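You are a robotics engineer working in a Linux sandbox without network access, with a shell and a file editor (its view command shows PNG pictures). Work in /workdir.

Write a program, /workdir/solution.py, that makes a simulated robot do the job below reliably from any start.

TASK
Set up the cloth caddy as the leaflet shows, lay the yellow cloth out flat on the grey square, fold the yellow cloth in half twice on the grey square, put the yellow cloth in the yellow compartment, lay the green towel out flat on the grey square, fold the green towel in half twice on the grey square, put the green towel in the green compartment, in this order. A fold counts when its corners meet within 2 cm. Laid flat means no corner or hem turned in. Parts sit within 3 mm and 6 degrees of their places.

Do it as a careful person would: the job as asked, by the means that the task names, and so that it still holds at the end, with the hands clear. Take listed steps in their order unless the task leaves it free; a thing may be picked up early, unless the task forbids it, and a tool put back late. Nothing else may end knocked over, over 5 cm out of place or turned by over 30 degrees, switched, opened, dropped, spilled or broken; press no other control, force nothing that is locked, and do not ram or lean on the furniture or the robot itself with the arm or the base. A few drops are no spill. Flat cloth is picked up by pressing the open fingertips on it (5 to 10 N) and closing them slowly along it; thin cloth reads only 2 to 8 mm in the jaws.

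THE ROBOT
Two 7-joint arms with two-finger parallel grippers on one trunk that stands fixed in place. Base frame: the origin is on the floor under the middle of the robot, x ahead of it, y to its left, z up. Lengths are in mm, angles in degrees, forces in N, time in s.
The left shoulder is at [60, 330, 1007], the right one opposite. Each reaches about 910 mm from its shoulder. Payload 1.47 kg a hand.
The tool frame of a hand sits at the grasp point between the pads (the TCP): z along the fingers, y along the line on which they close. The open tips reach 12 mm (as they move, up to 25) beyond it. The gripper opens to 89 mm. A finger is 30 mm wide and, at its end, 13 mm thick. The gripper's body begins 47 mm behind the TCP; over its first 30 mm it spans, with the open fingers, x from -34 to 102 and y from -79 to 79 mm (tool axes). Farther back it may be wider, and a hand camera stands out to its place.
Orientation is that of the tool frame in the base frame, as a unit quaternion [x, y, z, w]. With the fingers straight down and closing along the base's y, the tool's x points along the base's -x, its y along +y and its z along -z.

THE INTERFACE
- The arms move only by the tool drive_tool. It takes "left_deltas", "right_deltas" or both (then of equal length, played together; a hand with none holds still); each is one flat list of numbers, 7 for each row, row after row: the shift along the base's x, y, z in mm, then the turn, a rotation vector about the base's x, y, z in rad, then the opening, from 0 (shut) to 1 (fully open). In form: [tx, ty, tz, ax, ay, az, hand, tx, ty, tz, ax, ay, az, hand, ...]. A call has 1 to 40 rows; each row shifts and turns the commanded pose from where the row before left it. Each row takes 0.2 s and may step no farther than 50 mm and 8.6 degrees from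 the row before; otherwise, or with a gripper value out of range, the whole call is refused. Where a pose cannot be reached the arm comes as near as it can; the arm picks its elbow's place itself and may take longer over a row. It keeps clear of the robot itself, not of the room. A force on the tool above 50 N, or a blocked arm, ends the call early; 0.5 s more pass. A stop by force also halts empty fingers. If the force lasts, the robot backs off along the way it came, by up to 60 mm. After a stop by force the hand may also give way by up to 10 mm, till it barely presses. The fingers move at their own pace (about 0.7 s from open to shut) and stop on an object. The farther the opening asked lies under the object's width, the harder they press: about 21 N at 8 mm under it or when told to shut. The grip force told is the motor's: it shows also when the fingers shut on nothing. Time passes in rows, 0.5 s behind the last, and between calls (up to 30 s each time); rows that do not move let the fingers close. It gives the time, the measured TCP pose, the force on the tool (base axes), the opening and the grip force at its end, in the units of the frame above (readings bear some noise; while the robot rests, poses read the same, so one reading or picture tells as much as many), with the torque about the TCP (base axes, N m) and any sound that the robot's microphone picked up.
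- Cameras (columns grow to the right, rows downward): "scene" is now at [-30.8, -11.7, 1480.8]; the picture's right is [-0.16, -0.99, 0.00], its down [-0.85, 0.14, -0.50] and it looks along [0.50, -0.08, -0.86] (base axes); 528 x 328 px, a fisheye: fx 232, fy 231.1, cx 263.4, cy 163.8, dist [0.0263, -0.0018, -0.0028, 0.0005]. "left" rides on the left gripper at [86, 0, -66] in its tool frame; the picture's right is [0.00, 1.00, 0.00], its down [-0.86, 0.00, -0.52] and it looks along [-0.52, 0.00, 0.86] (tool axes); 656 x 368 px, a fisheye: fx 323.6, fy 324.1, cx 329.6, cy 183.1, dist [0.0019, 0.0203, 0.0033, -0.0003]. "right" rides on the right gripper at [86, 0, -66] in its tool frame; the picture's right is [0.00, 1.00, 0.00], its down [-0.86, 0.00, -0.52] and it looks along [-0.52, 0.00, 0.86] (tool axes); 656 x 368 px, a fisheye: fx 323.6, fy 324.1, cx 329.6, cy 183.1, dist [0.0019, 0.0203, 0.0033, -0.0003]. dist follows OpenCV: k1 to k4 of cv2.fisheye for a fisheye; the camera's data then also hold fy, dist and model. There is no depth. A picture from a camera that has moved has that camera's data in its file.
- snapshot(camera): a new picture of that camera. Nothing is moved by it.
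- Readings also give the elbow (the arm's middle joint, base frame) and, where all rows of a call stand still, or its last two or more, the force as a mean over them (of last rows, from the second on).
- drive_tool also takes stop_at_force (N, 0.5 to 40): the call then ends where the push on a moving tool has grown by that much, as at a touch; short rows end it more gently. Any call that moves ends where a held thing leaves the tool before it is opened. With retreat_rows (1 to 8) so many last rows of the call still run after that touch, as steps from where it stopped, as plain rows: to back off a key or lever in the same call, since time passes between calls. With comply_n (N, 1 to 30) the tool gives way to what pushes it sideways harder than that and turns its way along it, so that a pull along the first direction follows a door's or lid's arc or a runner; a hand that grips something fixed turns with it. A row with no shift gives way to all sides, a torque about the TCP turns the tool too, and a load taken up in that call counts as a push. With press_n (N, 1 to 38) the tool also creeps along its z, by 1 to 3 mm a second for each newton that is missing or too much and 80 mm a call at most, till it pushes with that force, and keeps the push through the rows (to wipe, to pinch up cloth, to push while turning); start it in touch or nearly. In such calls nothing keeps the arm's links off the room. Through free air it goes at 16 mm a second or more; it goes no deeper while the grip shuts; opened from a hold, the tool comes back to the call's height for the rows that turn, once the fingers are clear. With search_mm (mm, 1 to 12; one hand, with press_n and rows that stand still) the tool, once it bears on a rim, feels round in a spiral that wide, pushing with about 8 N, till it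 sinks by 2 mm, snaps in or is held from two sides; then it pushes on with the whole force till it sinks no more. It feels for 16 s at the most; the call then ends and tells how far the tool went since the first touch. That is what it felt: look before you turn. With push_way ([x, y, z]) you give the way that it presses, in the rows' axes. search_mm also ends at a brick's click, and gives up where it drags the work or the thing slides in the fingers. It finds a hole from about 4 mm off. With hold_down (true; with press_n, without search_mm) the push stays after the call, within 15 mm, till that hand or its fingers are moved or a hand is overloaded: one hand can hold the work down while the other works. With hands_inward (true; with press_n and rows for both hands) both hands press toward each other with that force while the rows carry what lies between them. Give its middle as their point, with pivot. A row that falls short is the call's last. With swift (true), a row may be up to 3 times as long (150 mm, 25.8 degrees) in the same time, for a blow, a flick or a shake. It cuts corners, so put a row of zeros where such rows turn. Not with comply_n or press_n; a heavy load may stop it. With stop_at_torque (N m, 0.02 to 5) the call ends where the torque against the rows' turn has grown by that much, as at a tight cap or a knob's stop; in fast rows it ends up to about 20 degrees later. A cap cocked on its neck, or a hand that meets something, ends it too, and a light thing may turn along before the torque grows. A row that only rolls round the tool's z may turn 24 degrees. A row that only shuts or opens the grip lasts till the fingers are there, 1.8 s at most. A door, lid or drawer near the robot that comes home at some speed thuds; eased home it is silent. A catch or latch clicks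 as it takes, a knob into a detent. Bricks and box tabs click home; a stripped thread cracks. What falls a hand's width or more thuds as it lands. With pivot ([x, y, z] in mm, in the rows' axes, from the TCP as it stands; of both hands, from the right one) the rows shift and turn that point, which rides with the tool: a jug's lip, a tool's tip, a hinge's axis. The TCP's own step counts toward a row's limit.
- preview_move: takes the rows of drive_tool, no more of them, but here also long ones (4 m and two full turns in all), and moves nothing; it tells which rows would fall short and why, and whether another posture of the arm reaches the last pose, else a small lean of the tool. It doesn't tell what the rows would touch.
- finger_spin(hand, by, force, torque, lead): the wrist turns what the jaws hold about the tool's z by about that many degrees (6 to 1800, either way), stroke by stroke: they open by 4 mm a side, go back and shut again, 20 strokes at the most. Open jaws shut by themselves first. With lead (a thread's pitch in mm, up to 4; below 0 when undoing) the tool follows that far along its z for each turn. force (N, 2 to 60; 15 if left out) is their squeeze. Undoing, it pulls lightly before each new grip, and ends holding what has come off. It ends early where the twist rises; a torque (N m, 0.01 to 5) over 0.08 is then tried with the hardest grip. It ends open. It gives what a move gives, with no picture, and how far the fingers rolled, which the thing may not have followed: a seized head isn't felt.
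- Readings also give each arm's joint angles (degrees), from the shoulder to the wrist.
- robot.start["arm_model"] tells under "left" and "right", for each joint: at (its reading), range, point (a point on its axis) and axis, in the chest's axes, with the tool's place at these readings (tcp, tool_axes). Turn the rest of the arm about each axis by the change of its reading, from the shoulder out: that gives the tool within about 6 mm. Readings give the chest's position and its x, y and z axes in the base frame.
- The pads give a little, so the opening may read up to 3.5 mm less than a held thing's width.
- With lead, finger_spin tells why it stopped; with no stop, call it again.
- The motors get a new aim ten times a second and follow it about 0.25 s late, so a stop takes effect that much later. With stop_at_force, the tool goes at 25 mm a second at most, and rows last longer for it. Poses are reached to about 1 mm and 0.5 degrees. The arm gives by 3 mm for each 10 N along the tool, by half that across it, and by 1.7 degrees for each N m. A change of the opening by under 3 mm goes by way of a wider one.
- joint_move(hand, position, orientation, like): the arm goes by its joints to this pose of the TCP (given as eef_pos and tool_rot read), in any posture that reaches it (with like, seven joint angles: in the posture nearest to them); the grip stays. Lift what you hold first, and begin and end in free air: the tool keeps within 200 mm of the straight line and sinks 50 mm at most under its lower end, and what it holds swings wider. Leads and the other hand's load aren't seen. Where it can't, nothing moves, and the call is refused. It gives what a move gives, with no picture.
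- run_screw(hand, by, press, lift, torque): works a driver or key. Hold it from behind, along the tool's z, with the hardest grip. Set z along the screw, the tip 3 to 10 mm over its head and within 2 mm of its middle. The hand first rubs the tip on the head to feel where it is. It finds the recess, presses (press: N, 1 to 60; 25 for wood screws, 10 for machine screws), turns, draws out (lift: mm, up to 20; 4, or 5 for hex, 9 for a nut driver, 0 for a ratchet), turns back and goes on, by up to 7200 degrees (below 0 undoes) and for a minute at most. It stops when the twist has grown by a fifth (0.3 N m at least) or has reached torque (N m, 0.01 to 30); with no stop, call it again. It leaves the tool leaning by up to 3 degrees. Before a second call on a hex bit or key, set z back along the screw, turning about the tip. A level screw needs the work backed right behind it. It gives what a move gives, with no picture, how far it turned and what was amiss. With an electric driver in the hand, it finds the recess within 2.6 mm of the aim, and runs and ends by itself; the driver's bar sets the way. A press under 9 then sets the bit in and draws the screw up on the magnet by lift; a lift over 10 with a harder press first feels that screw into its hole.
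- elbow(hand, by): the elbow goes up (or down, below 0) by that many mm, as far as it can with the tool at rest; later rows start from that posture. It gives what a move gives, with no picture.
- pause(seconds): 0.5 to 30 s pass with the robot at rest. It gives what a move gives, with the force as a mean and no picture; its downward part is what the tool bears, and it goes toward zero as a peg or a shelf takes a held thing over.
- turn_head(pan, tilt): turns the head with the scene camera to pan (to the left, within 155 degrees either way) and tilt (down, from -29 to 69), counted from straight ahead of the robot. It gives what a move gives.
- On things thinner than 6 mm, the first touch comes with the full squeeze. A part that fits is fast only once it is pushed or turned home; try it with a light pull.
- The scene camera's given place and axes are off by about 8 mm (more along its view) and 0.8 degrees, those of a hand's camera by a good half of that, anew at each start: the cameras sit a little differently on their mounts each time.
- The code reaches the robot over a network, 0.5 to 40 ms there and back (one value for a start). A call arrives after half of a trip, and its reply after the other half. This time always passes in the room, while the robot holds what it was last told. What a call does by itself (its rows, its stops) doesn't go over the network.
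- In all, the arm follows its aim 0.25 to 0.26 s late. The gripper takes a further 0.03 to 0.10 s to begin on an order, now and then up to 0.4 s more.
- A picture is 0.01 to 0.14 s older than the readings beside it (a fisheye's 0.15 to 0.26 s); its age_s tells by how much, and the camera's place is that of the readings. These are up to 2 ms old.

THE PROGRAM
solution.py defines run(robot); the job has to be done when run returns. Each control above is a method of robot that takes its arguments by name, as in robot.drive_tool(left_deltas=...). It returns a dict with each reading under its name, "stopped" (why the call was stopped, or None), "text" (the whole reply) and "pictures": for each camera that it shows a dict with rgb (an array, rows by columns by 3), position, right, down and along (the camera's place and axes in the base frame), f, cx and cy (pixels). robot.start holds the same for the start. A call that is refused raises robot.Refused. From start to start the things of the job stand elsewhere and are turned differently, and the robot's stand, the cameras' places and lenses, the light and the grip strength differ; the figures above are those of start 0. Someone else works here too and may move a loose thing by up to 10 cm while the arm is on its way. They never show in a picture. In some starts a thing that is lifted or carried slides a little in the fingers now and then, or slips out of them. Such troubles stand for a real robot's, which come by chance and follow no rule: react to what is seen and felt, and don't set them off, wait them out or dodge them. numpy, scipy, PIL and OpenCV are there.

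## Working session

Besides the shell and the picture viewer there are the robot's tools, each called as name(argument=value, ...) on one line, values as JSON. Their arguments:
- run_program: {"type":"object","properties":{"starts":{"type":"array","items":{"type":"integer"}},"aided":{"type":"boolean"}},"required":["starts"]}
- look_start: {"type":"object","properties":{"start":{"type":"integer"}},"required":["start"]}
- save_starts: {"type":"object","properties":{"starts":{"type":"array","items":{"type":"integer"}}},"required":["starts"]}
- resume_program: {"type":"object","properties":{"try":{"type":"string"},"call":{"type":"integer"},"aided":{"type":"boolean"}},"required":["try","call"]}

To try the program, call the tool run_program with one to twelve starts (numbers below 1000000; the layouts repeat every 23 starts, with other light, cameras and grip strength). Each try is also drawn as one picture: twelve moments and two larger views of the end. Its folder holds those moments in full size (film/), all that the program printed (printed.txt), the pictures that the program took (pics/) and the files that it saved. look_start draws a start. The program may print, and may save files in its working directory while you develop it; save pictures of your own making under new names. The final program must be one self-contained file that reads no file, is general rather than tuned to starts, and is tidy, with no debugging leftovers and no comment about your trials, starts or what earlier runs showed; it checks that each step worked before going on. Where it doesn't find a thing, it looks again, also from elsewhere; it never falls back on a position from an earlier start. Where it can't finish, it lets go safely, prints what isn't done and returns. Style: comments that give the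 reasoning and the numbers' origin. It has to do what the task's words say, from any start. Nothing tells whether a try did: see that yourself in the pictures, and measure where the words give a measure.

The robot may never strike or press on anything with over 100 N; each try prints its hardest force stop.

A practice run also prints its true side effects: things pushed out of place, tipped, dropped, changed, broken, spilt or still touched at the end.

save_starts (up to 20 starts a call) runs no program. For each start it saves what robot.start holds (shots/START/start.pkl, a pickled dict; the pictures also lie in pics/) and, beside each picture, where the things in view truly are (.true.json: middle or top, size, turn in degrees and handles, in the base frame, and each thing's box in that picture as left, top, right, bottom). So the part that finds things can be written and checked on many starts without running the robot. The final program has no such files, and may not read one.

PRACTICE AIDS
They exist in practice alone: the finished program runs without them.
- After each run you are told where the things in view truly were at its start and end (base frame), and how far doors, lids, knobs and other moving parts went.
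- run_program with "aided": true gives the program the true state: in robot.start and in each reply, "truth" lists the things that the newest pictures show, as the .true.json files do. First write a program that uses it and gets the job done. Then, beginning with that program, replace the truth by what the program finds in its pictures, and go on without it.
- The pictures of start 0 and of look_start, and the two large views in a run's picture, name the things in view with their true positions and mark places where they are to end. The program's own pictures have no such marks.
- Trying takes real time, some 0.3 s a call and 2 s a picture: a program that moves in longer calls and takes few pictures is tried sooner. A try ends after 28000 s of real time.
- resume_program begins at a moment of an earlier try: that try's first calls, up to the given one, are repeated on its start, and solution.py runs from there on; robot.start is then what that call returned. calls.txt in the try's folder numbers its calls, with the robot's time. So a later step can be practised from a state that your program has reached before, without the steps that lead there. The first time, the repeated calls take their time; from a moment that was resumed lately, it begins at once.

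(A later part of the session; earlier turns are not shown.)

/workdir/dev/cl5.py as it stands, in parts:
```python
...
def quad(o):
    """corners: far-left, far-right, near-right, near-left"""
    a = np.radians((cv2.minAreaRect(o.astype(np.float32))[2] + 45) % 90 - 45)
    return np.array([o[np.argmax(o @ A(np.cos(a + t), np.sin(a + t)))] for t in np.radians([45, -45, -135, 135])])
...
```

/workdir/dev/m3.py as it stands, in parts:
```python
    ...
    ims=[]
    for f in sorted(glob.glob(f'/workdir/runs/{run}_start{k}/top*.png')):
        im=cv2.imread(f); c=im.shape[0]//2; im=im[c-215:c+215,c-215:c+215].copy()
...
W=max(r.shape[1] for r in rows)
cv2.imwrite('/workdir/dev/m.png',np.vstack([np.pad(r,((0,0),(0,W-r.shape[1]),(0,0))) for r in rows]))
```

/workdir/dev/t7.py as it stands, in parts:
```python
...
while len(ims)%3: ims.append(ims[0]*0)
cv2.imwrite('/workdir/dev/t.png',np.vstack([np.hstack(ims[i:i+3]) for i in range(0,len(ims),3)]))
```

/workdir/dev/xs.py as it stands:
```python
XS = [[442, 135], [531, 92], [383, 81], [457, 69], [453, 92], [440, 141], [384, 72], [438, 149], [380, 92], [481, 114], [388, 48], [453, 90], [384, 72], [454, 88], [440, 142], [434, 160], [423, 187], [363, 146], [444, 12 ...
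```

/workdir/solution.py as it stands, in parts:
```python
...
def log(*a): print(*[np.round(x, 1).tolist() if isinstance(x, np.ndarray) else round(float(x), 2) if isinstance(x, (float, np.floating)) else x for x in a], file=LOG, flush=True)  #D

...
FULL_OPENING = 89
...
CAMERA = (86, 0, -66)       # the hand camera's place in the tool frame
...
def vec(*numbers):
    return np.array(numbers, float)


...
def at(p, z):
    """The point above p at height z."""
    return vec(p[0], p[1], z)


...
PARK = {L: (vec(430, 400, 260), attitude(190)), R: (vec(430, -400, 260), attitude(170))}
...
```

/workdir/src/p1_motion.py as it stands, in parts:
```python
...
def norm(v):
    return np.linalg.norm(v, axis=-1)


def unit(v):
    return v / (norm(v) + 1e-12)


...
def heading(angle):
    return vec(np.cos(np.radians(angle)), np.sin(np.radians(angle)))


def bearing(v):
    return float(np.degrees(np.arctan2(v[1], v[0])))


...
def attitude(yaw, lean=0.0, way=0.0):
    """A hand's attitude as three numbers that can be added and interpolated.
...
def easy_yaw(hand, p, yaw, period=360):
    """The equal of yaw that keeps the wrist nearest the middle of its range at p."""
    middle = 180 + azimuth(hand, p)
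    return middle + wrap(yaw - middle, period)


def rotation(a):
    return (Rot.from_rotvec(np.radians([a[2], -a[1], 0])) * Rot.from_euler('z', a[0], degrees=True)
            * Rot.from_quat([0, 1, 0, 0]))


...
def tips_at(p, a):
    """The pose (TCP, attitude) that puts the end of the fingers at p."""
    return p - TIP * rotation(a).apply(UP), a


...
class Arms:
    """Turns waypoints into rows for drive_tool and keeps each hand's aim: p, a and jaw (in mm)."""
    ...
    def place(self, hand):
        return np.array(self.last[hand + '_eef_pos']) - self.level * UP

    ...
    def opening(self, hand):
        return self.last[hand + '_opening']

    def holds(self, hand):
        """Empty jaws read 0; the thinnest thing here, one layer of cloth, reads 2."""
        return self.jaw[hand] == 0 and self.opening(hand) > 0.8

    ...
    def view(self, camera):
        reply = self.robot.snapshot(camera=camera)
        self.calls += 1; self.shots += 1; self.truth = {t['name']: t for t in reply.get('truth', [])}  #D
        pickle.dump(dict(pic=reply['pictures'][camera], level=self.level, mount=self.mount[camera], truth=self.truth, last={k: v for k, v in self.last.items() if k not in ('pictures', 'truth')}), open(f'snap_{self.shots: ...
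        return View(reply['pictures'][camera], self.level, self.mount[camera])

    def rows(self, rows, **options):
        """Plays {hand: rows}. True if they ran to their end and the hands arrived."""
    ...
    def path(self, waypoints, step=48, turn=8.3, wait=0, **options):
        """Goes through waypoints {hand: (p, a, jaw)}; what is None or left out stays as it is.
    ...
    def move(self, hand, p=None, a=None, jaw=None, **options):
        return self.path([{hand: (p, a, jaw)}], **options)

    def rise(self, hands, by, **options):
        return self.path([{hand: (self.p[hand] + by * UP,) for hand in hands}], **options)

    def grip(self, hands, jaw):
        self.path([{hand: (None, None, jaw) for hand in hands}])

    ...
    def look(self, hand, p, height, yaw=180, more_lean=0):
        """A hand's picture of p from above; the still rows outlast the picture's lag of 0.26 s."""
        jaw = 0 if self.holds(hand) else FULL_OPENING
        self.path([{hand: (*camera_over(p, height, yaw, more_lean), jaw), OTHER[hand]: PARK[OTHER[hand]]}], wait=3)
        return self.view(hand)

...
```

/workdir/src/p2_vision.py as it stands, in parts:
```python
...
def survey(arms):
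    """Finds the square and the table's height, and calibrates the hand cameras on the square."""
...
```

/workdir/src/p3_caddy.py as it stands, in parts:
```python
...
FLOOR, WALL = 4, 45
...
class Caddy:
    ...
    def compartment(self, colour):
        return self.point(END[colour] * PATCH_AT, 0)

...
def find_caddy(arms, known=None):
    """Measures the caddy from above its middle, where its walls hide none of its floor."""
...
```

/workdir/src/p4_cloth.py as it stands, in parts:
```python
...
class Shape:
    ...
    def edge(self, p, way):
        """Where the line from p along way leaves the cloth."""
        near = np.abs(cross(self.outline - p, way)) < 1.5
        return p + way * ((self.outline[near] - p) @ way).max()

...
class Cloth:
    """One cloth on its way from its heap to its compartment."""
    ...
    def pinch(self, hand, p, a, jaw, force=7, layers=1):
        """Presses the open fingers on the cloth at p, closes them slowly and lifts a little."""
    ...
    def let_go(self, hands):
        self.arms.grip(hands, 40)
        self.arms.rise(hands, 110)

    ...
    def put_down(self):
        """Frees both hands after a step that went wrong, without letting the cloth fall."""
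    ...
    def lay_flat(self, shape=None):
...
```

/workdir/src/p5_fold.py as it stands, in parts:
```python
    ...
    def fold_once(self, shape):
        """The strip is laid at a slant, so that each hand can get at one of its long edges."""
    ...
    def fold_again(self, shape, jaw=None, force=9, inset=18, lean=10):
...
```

```bash
cd /workdir/src; cat > x_stow.py <<'EOF'

    def pick_pack(self, shape, kind, jaw, force=9, k=1.0, inset=0, tilt=None):
        arms = self.arms; q = shape.quad; u = unit(q[0] + q[1] - q[2] - q[3]); edge = shape.edge(q.mean(0), -u)
        self.yaw = easy_yaw(R, edge, 90, 180)
        if kind == 'spine':
            self.yaw = 180; self.reach = CLOTH / 2 - inset
            return self.pinch(R, edge + inset * u, attitude(180 + bearing(u)), jaw, force, 4)
        if tilt is None: tilt = np.degrees(2.5 * self.thick / 70) if kind == 'scoop' else 0
        a = attitude(self.yaw + bearing(u), tilt, bearing(u)); p = edge + (jaw / 2 + inset) * u
        self.reach = CLOTH / 2 - jaw / 2 - inset
        arms.path([{R: (*tips_at(at(p, z), a), jaw)} for z in (90, 4.5 * self.thick + 9)])
        arms.move(R, *tips_at(at(p, -8), a), stop_at_force=3)
        arms.jaw[R] = 0; n = 6; widths = np.linspace(jaw, 3 * self.thick, n + 1)[1:]; d = k * (jaw - 3 * self.thick) / 2 / n
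        arms.rows({R: [[0] * 6 + [jaw / FULL_OPENING]] * 2 + [[*(d * u), 0, 0, 0, 0, w / FULL_OPENING] for w in widths] + [[0] * 7] * 2}, press_n=force, push_way=[0, 0, -1])
        o = arms.opening(R); z = arms.place(R); arms.view(R)
        arms.rise([R], 14)
        log('  pack', kind, z, a, jaw, 'open', o, arms.opening(R))
        return arms.holds(R)

    def lay_pack(self, centre, floor):
        arms = self.arms; r = self.reach; far = centre[0] + 68
        def pose(x, z, lean=12): return {R: tips_at(vec(x, centre[1], floor + z), attitude(self.yaw, lean, 0))}
        here = arms.p[R][:2]
        arms.path([{R: (at(here + (25, 0), 80),)}, {R: (at(here + (70, 0), r + 50),)}, {R: (at(here + (70, 0), r + 110),)}], step=20)
        arms.path([pose(far - 15, r + 80)], step=30, wait=3); log('  pack hang', arms.opening(R)); arms.view('scene')
        arms.path([pose(far - 8, r + 22)], step=20)
        arms.path([pose(far - 25, r - 5), pose(far - 0.55 * r, 0.62 * r), pose(far - 0.85 * r, 0.32 * r), pose(far - r + 6, 3 * self.thick + 8)], step=20, wait=1)
        arms.grip([R], arms.opening(R) + 18)
        arms.rise([R], 90, step=20)

    def peek(self, shape, tag):
        arms = self.arms; a = attitude(255, 18, 255); c = shape.quad[0]
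        arms.path([{L: (at(c - 85 * heading(255), 180) - rotation(a).apply(CAMERA), a, FULL_OPENING), R: PARK[R]}, {L: (at(c - 85 * heading(255), 100) - rotation(a).apply(CAMERA), a)}], wait=3)
        cv2.imwrite(f'peek{arms.shots:03d}{tag}.png', arms.view(L).rgb[..., ::-1]); arms.rise([L], 100)
EOF
cat > m_cloth.py <<'EOF'


FOLDS = [dict(), dict(force=18), dict(jaw=80), dict(inset=30), dict(inset=42), dict(inset=30, force=18), dict(inset=30, jaw=76, force=14), dict(inset=26, lean=3, force=5)]
STOWS = [dict(kind='scoop', jaw=60, inset=-4), dict(kind='scoop', jaw=44, inset=-4), dict(kind='top', jaw=70, inset=10, k=1.0), dict(kind='spine', jaw=64, inset=20), dict(kind='scoop', jaw=60, inset=-4, k=0.3), dict(kind='scoop', jaw=76, inset=-4)]


def run(robot):
    arms = Arms(robot); k = int(sum(robot.start['left_eef_pos'][:2]) * 10) % 1000
    ids = {tuple(v): i for i, v in enumerate(XS)}; k = ids[tuple(int(x) for x in robot.start['left_eef_pos'][:2])] % 12
    square = survey(arms); caddy = find_caddy(arms)
    colour = 'yellow' if k % 3 == 0 else 'green'; log(k, colour)
    if colour == 'green':
        y = Cloth(arms, 'yellow', square, caddy).look().centre
        arms.path([{L: (at(y, 110), attitude(180), 62)}, {L: (at(y, 35),)}]); arms.grip([L], 0)
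        arms.path([{L: (at(y, 160),)}, {L: (at(square + (-45, 540), 160),)}, {L: (at(square + (-45, 520), 80),)}]); arms.grip([L], 62)
        arms.move(L, at(square + (-85, 500), 260))
    cloth = Cloth(arms, colour, square, caddy)
    for n in range(3):
        fold = FOLDS[(k + 3 * n) % len(FOLDS)]; stow = STOWS[(k + k // 6 + 2 * n) % len(STOWS)]
        shape = cloth.lay_flat()
        if not cloth.fold_once(shape): log('fold1 failed'); cloth.put_down(); continue
        cloth.tag = 'fold1'; shape = cloth.look(2); log('VARIANT', fold)
        if not cloth.fold_again(shape, **fold): log('fold2 failed'); cloth.put_down(); continue
        cloth.tag = 'fold2'; shape = cloth.look(4); cloth.peek(shape, 'fold2'); log('STOW', stow)
        last = n == 2 or arms.last['time'] > 470
        arms.path([{L: PARK[L]}])
        if cloth.pick_pack(shape, **stow): cloth.lay_pack(cloth.place, 0)
        else: cloth.let_go([R])
        cloth.tag = 'moved'; shape = cloth.look(4); cloth.peek(shape, 'moved')
        if last:
            arms.path([{L: PARK[L]}])
            if cloth.pick_pack(shape, **stow): cloth.lay_pack(caddy.compartment(colour), FLOOR)
            cv2.imwrite('peek999stowed.png', arms.look(R, caddy.compartment(colour), 250).rgb[..., ::-1])
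            return
        cloth.tag = ''
EOF
grep -rn "^XS" ../dev/*.py | cut -c1-400
```

```text
../dev/xs.py:2:XS = [[442, 135], [531, 92], [383, 81], [457, 69], [453, 92], [440, 141], [384, 72], [438, 149], [380, 92], [481, 114], [388, 48], [453, 90], [384, 72], [454, 88], [440, 142], [434, 160], [423, 187], [363, 146], [444, 127], [456, 78], [438, 146], [452, 95], [457, 68]]
```

```bash
cd /workdir/src; python3 - <<'EOF'
s=open('m_cloth.py').read()
s=s.replace("""    arms = Arms(robot); k = int(sum(robot.start['left_eef_pos'][:2]) * 10) % 1000
    ids = {tuple(v): i for i, v in enumerate(XS)}; k = ids[tuple(int(x) for x in robot.start['left_eef_pos'][:2])] % 12
""","""    arms = Arms(robot); k = int(np.argmin(norm(np.array(XS[:12]) + 0.5 - robot.start['left_eef_pos'][:2])))
""")
open('m_cloth.py','w').write(s)
EOF
cat > ../dev/mk.sh <<'EOF'
#!/bin/bash
cat "$@" > /workdir/solution.py
python3 -m pyflakes /workdir/solution.py 2>/dev/null || python3 -c "import ast;ast.parse(open('/workdir/solution.py').read())"
EOF
../dev/mk.sh p1_motion.py p2_vision.py p3_caddy.py p4_cloth.py p5_fold.py x_stow.py ../dev/xs.py m_cloth.py; cat ../dev/lib.py; python3 -c "import pyflakes" ; sed -i 's/for n in range(3):/for n in range(1):/' /workdir/solution.py; sed -i 's/last = n == 2/last = n == 0/' /workdir/solution.py
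```

```text
import glob,sys,os,json
os.chdir('/tmp')
for f in ('p1_motion','p2_vision','p3_caddy','p4_cloth'):
    if os.path.exists(f'/workdir/src/{f}.py'): exec(open(f'/workdir/src/{f}.py').read())
LOG=sys.stdout
np.set_printoptions(precision=2,suppress=True,linewidth=200)
def old(k,tag='parts',run='016'):
    fix=pickle.load(open(f'/workdir/runs/{run}_start{k}/fix.pkl','rb'))
    S=[pickle.load(open(f,'rb')) for f in sorted(glob.glob(f'/workdir/runs/{run}_start{k}/snap_*_{tag}.pkl'))]
    T={t['name']:t for s in S for t in s.get('truth',[])}
    return [View(next(iter(s['pictures'].values())),740,fix[next(iter(s['pictures']))]) for s in S],T
def snap(run,k,n):
    s=pickle.load(open(glob.glob(f'/workdir/runs/{run}_start{k}/snap_{n:03d}_*.pkl')[0],'rb'))
    v=View(s['pic'],s['level'],s['mount']); v.s=s; return vTraceback (most recent call last):
  File "<string>", line 1, in <module>
    import pyflakes
ModuleNotFoundError: No module named 'pyflakes'
```

run_program(starts=[0,1], aided=true)

```text
start 0: the program ran to its end; ended at 347 s after 179 calls; force stops 0; side effects: none; picture: runs/021_start0/film.png
truly, at the start (base frame, mm): divider middle [739.0, -521.0, 770.0], turned -7.0 degrees; yellow marker peg middle [590.0, -596.0, 761.0], turned 106.0 degrees; green marker peg middle [582.0, -530.0, 761.0], turned 14.0 degrees; yellow cloth middle [539.0, 218.0, 762.0]; grey square top [605.0, -5.0, 740.0], turned -90.0 degrees; yellow compartment top [526.0, -300.0, 744.0], turned -90.0 degrees; green towel middle [786.0, 354.0, 759.0]; green compartment top [714.0, -300.0, 744.0], turned -90.0 degrees; marker holder middle [525.0, -480.0, 749.0], turned -90.0 degrees
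truly, at the end (base frame, mm): divider middle [739.0, -521.0, 770.0], turned -7.0 degrees; yellow marker peg middle [590.0, -596.0, 761.0], turned 106.0 degrees; green marker peg middle [582.0, -530.0, 761.0], turned 14.0 degrees; yellow cloth middle [527.0, -311.0, 755.0]; grey square top [605.0, -5.0, 740.0], turned -90.0 degrees; yellow compartment top [521.0, -303.0, 744.0], turned -88.0 degrees; green towel middle [786.0, 354.0, 759.0]; green compartment top [709.0, -298.0, 744.0], turned -88.0 degrees; cloth caddy middle [616.0, -314.0, 762.0], turned -88.0 degrees; marker holder middle [525.0, -480.0, 749.0], turned -90.0 degrees; slotted rest middle [739.0, -521.0, 748.0], turned -7.0 degrees

start 1: the program ran to its end; ended at 312 s after 160 calls; force stops 0; side effects: none; picture: runs/021_start1/film.png
truly, at the start (base frame, mm): divider middle [724.0, -602.0, 770.0], turned -1.0 degrees; yellow marker peg middle [625.0, -657.0, 761.0], turned -112.0 degrees; green marker peg middle [431.0, -628.0, 761.0], turned -150.0 degrees; yellow cloth middle [537.0, 207.0, 757.0]; grey square top [605.0, -105.0, 740.0], turned -90.0 degrees; yellow compartment top [526.0, -400.0, 744.0], turned -90.0 degrees; green towel middle [773.0, 208.0, 758.0]; green compartment top [714.0, -400.0, 744.0], turned -90.0 degrees; marker holder middle [525.0, -580.0, 749.0], turned -90.0 degrees
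truly, at the end (base frame, mm): divider middle [724.0, -602.0, 770.0], turned -1.0 degrees; yellow marker peg middle [625.0, -657.0, 761.0], turned -112.0 degrees; green marker peg middle [431.0, -628.0, 761.0], turned -150.0 degrees; yellow cloth middle [543.0, 407.0, 767.0]; grey square top [605.0, -105.0, 740.0], turned -90.0 degrees; yellow compartment top [526.0, -400.0, 744.0], turned -90.0 degrees; green towel middle [710.0, -399.0, 757.0]; green compartment top [714.0, -400.0, 744.0], turned -90.0 degrees; cloth caddy middle [620.0, -413.0, 762.0], turned -90.0 degrees; slotted rest middle [724.0, -602.0, 748.0], turned -1.0 degrees; marker holder middle [525.0, -580.0, 749.0], turned -90.0 degrees; leaflet middle [941.0, -176.0, 873.0], turned -91.0 degrees
```

```bash
cd /workdir; for k in 0 1; do echo "== $k"; cut -c1-190 runs/021_start$k/log.txt | grep -v untwist; done; cat > dev/m4.py <<'EOF'
import sys, cv2, numpy as np, glob, re
# m4.py run size pattern starts... : top*.png and peek*.png in order, one row per start
run, S, pat = sys.argv[1], int(sys.argv[2]), sys.argv[3]; rows=[]
for k in sys.argv[4:]:
    ims=[]
    fs=glob.glob(f'/workdir/runs/{run}_start{k}/top*.png')+glob.glob(f'/workdir/runs/{run}_start{k}/peek*.png')
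    for f in sorted(fs,key=lambda f:int(re.findall(r'(\d\d\d)',f.split('/')[-1])[0])):
        nm=f.split('/')[-1][:-4]
        if not re.search(pat,nm): continue
        im=cv2.imread(f)
        if nm.startswith('top'):
            c=im.shape[0]//2; h=125 if re.search('fold2|moved',nm) else 215; im=im[c-h:c+h,c-h:c+h]
        elif 'stowed' in nm: im=im[:,144:512]
        else: im=im[20:330,175:485]
        im=cv2.resize(im,(S,S),interpolation=cv2.INTER_AREA); cv2.putText(im,k+':'+nm,(4,14),0,0.5,(0,0,255),1); ims.append(im)
    n=int(1950//S)
    for i in range(0,len(ims),n): rows.append(np.hstack(ims[i:i+n]))
W=max(r.shape[1] for r in rows)
cv2.imwrite('/workdir/dev/m.png',np.vstack([np.pad(r,((0,0),(0,W-r.shape[1]),(0,0))) for r in rows]))
EOF
python3 dev/m4.py 021 320 . 0 1
```

```text
== 0
   feel [547.5, -75.0, 0.0] -0.3 [-1.4, -1.1, 4.4]
level 739.7
mounts [605.67, -6.43, 0.01, 175.15, -0.62, -1.24, -0.04, -0.27, -0.08, 0.09, 0.64, 0.7, 9.52, -0.06, 0.42, 0.39] 0.2 724
caddy [619.59, -302.406, 0.79, 1.003] 0.13 144
caddy [619.65, -302.467, 0.862, 1.004] 0.13 144
0 yellow
look 016 t 70.3 cover 0.29 centre [547.4, 215.8] sides [157.2, 147.8, 111.9, 187.9] fill 1.01 seams 4054 oblong [211.3, 150.7, 154.3]
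  pinch left [634.5, 223.8, 26.5] [202.6, 0.0, 0.0] 46.0 open 0.0 0.0
  pinch left [650.7, 214.9, 26.7] [204.0, 0.0, 0.0] 51.0 open 4.3 2.4
look 019_d t 104.4 cover 0.4 centre [588.8, -10.7] sides [243.7, 99.3, 232.8, 127.9] fill 1.14 seams 2887 oblong [261.0, 147.5, 81.3]
  pinch left [652.3, 63.9, 26.8] [169.6, 0.0, -0.0] 46.0 open 2.9 2.9
  pinch right [634.7, -119.7, 26.9] [171.1, 0.0, -0.0] 46.0 open 7.7 6.1
  low 184.75
  way 1 stretched 184.12 2.9 2.6
look 022_s t 148.2 cover 0.96 centre [612.7, -4.3] sides [268.8, 242.3, 272.3, 270.6] fill 1.05 seams 143 oblong [279.2, 276.5, 4.2]
  pinch left [492.0, 86.3, 26.8] [180.1, 0.0, 0.0] 46.0 open 4.8 2.8
  pinch right [490.7, -98.5, 27.2] [180.4, 0.0, 0.0] 46.0 open 6.1 6.1
  way -1 stretched 184.32 2.8 2.4
look 025_s t 190.8 cover 0.98 centre [590.1, -9.1] sides [271.1, 261.6, 266.3, 271.3] fill 1.04 seams 0 oblong [276.4, 276.1, 89.0]
FLAT yellow 190.8
  pinch left [593.2, 108.5, 26.5] [87.7, 0.0, 0.0] 46 open 2.2 2.2
  pinch right [584.1, -128.4, 26.7] [87.7, 0.0, 0.0] 46 open 5.3 2.7
  hang 2.2 2.7
look 027fold1 t 227.5 cover 0.5 centre [604.0, 2.9] sides [133.2, 273.5, 133.9, 272.1] fill 1.04 seams 41 oblong [278.8, 138.7, 139.8]
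VARIANT {}
  pinch left [643.3, 48.5, 29.3] [229.8, -6.5, -7.6] 52 open 4.5 2.4
  pinch right [573.3, -35.6, 28.9] [49.8, 7.7, 9.2] 52 open 4.4 4.4
  hang 2.4 4.4
look 033fold2 t 276.3 cover 0.3 centre [619.1, -18.5] sides [160.9, 140.9, 129.0, 129.1] fill 1.18 seams 226 oblong [180.4, 162.4, 175.6]
STOW {'kind': 'scoop', 'jaw': 60, 'inset': -4}
  pack scoop [589.4, -9.0, 27.9] [259.3, 4.6, -0.9] 60 open 11.0 4.3
   SHORT 152 right [659.4, -9.0, 221.5] [259.3, 4.9, -0.5] [657.9, -11.6, 200.4] 0.27 [175.3, -70.8, -90.3, 58.1, -77.8, 97.6, -25.0]
  pack hang 3.5
look 037moved t 311.5 cover 0.28 centre [617.0, -22.8] sides [150.5, 138.7, 126.1, 129.5] fill 1.17 seams 596 oblong [171.6, 151.3, 6.2]
  pack scoop [589.4, -19.0, 27.7] [273.3, 4.7, 0.3] 60 open 11.4 10.3
  pack hang 3.6
== 1
   feel [545.0, -167.5, 0.0] -0.2 [-1.8, -0.3, 4.1]
level 739.8
mounts [604.18, -105.15, 0.07, 175.29, 1.17, 1.14, 5.89, -0.08, -0.26, -0.64, -0.73, 3.34, 21.55, -0.52, 0.04, -0.13] 0.25 774
caddy [619.291, -400.618, 0.035, 1.007] 0.09 144
1 green
look 015 t 75.2 cover 0.35 centre [552.0, 206.0] sides [130.0, 180.4, 131.6, 205.9] fill 1.05 seams 4423 oblong [240.5, 162.1, 174.1]
look 017 t 88.9 cover 0.36 centre [788.5, 203.5] sides [189.0, 64.6, 226.3, 154.9] fill 1.26 seams 3913 oblong [224.3, 189.3, 55.5]
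  pinch left [735.9, 103.4, 26.7] [206.2, 1.8, 0.9] 54.0 open 6.6 6.6
look 019_d t 114.2 cover 0.57 centre [625.9, -62.3] sides [272.4, 255.5, 319.2, 59.0] fill 1.07 seams 666 oblong [276.7, 263.8, 103.9]
  pinch left [661.9, 84.3, 29.0] [207.8, 0.0, 0.0] 54.0 open 7.4 6.4
  pinch right [713.5, -80.1, 28.7] [204.1, 0.0, 0.0] 54.0 open 6.0 6.0
  low 186.54
  way 1 stretched 187.1 6.4 5.0
look 022_s t 161.4 cover 1.0 centre [606.4, -108.9] sides [273.0, 272.1, 272.2, 266.8] fill 1.03 seams 0 oblong [280.5, 279.7, 91.6]
FLAT green 161.4
  pinch left [609.7, 9.0, 28.8] [90.7, 0.0, 0.0] 54 open 6.1 4.8
  pinch right [612.7, -228.0, 28.6] [90.7, 0.0, 0.0] 54 open 6.0 5.2
  hang 4.3 4.3
look 024fold1 t 201.9 cover 0.52 centre [603.3, -86.1] sides [133.2, 288.2, 136.2, 267.7] fill 1.05 seams 0 oblong [290.2, 141.0, 140.9]
VARIANT {'force': 18}
   SHORT 105 left [646.5, -45.2, 45.9] [230.8, -5.8, -8.6] [643.5, -43.1, 33.6] 0.7 [42.4, 64.1, -26.7, 54.1, 36.3, 70.4, 66.2]
  pinch left [646.5, -45.2, 31.9] [230.9, -6.3, -7.8] 60 open 11.1 10.4
  pinch right [573.1, -128.0, 31.3] [50.9, 7.6, 9.3] 60 open 10.2 10.2
  hang 8.5 9.5
look 030fold2 t 244.1 cover 0.27 centre [601.8, -54.1] sides [141.7, 138.8, 130.5, 134.2] fill 1.1 seams 246 oblong [152.1, 142.8, 179.1]
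STOW {'kind': 'scoop', 'jaw': 44, 'inset': -4}
  pack scoop [558.6, -51.7, 34.6] [269.4, 9.2, -0.1] 44 open 9.6 9.0
  pack hang 9.0
look 034moved t 276.9 cover 0.27 centre [603.6, -54.7] sides [138.9, 139.9, 128.0, 138.7] fill 1.1 seams 277 oblong [151.6, 145.6, 173.6]
  pack scoop [560.8, -52.7, 36.3] [264.1, 9.2, -0.9] 44 open 9.8 9.3
  pack hang 8.9
```

View /workdir/dev/m.png

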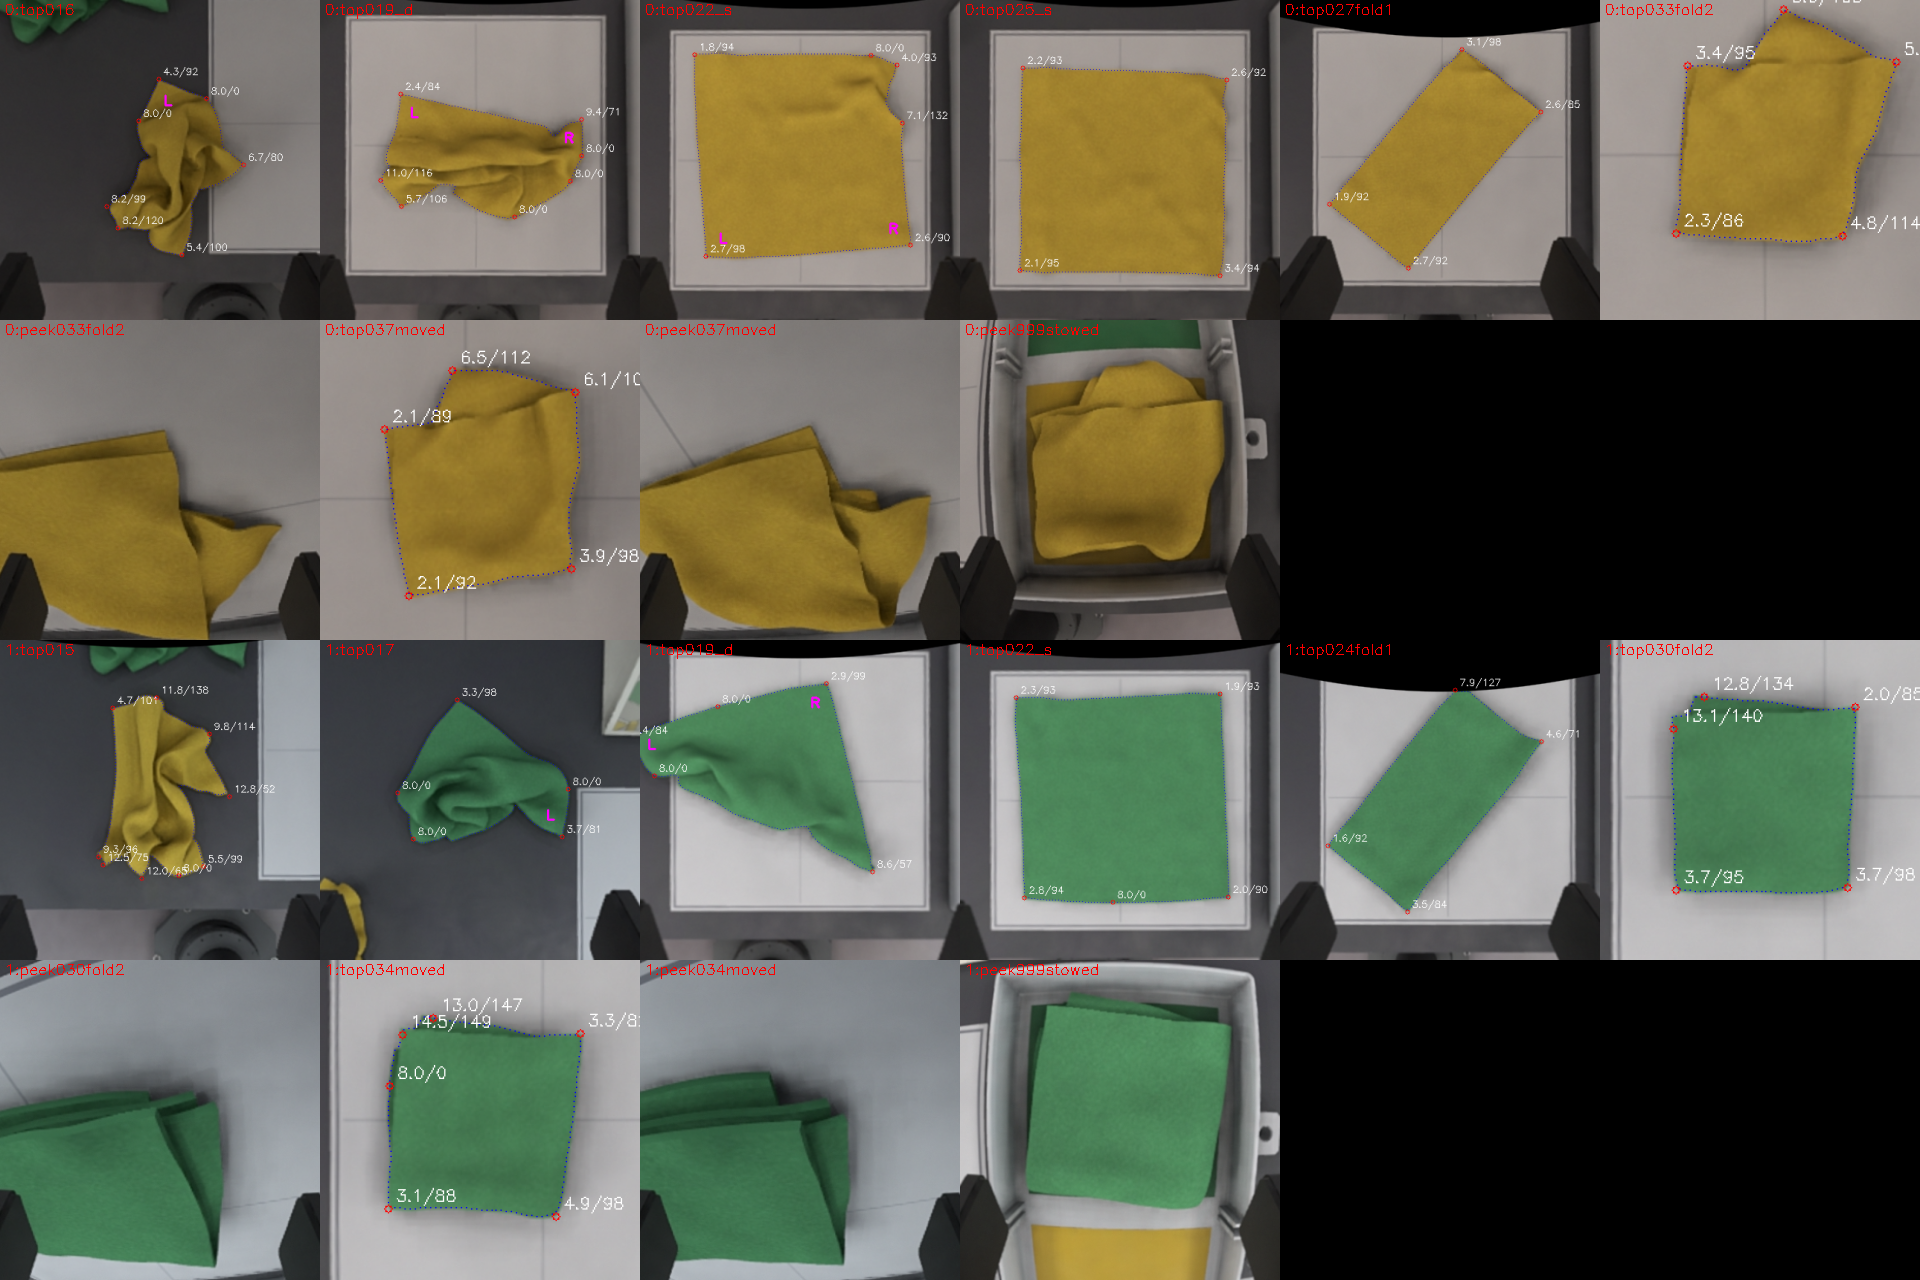

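```bash
cd /workdir; cat > dev/t8.py <<'EOF'
import sys,glob,pickle,cv2,numpy as np
# t8.py run start:n ... crop of hand pictures round the fingers
run=sys.argv[1]; ims=[]
for a in sys.argv[2:]:
    k,n=a.split(':'); f=glob.glob(f'/workdir/runs/{run}_start{k}/snap_{int(n):03d}_*.pkl')[0]
    im=pickle.load(open(f,'rb'))['pic']['rgb'][...,::-1]
    if 'scene' in f: im=im[20:220,150:420]
    else: im=im[118:368,160:500]
    im=cv2.resize(im,(476,350),interpolation=cv2.INTER_CUBIC); cv2.putText(im,a+f[-9:-4],(4,16),0,0.6,(0,0,255),2); ims.append(im)
while len(ims)%4: ims.append(ims[0]*0)
cv2.imwrite('/workdir/dev/t.png',np.vstack([np.hstack(ims[i:i+4]) for i in range(0,len(ims),4)]))
EOF
python3 dev/t8.py 021 1:25 1:26 1:27 1:28 0:28 0:29 0:30 0:31 1:32 1:33 0:35 0:36
```

```text
(no output)
```

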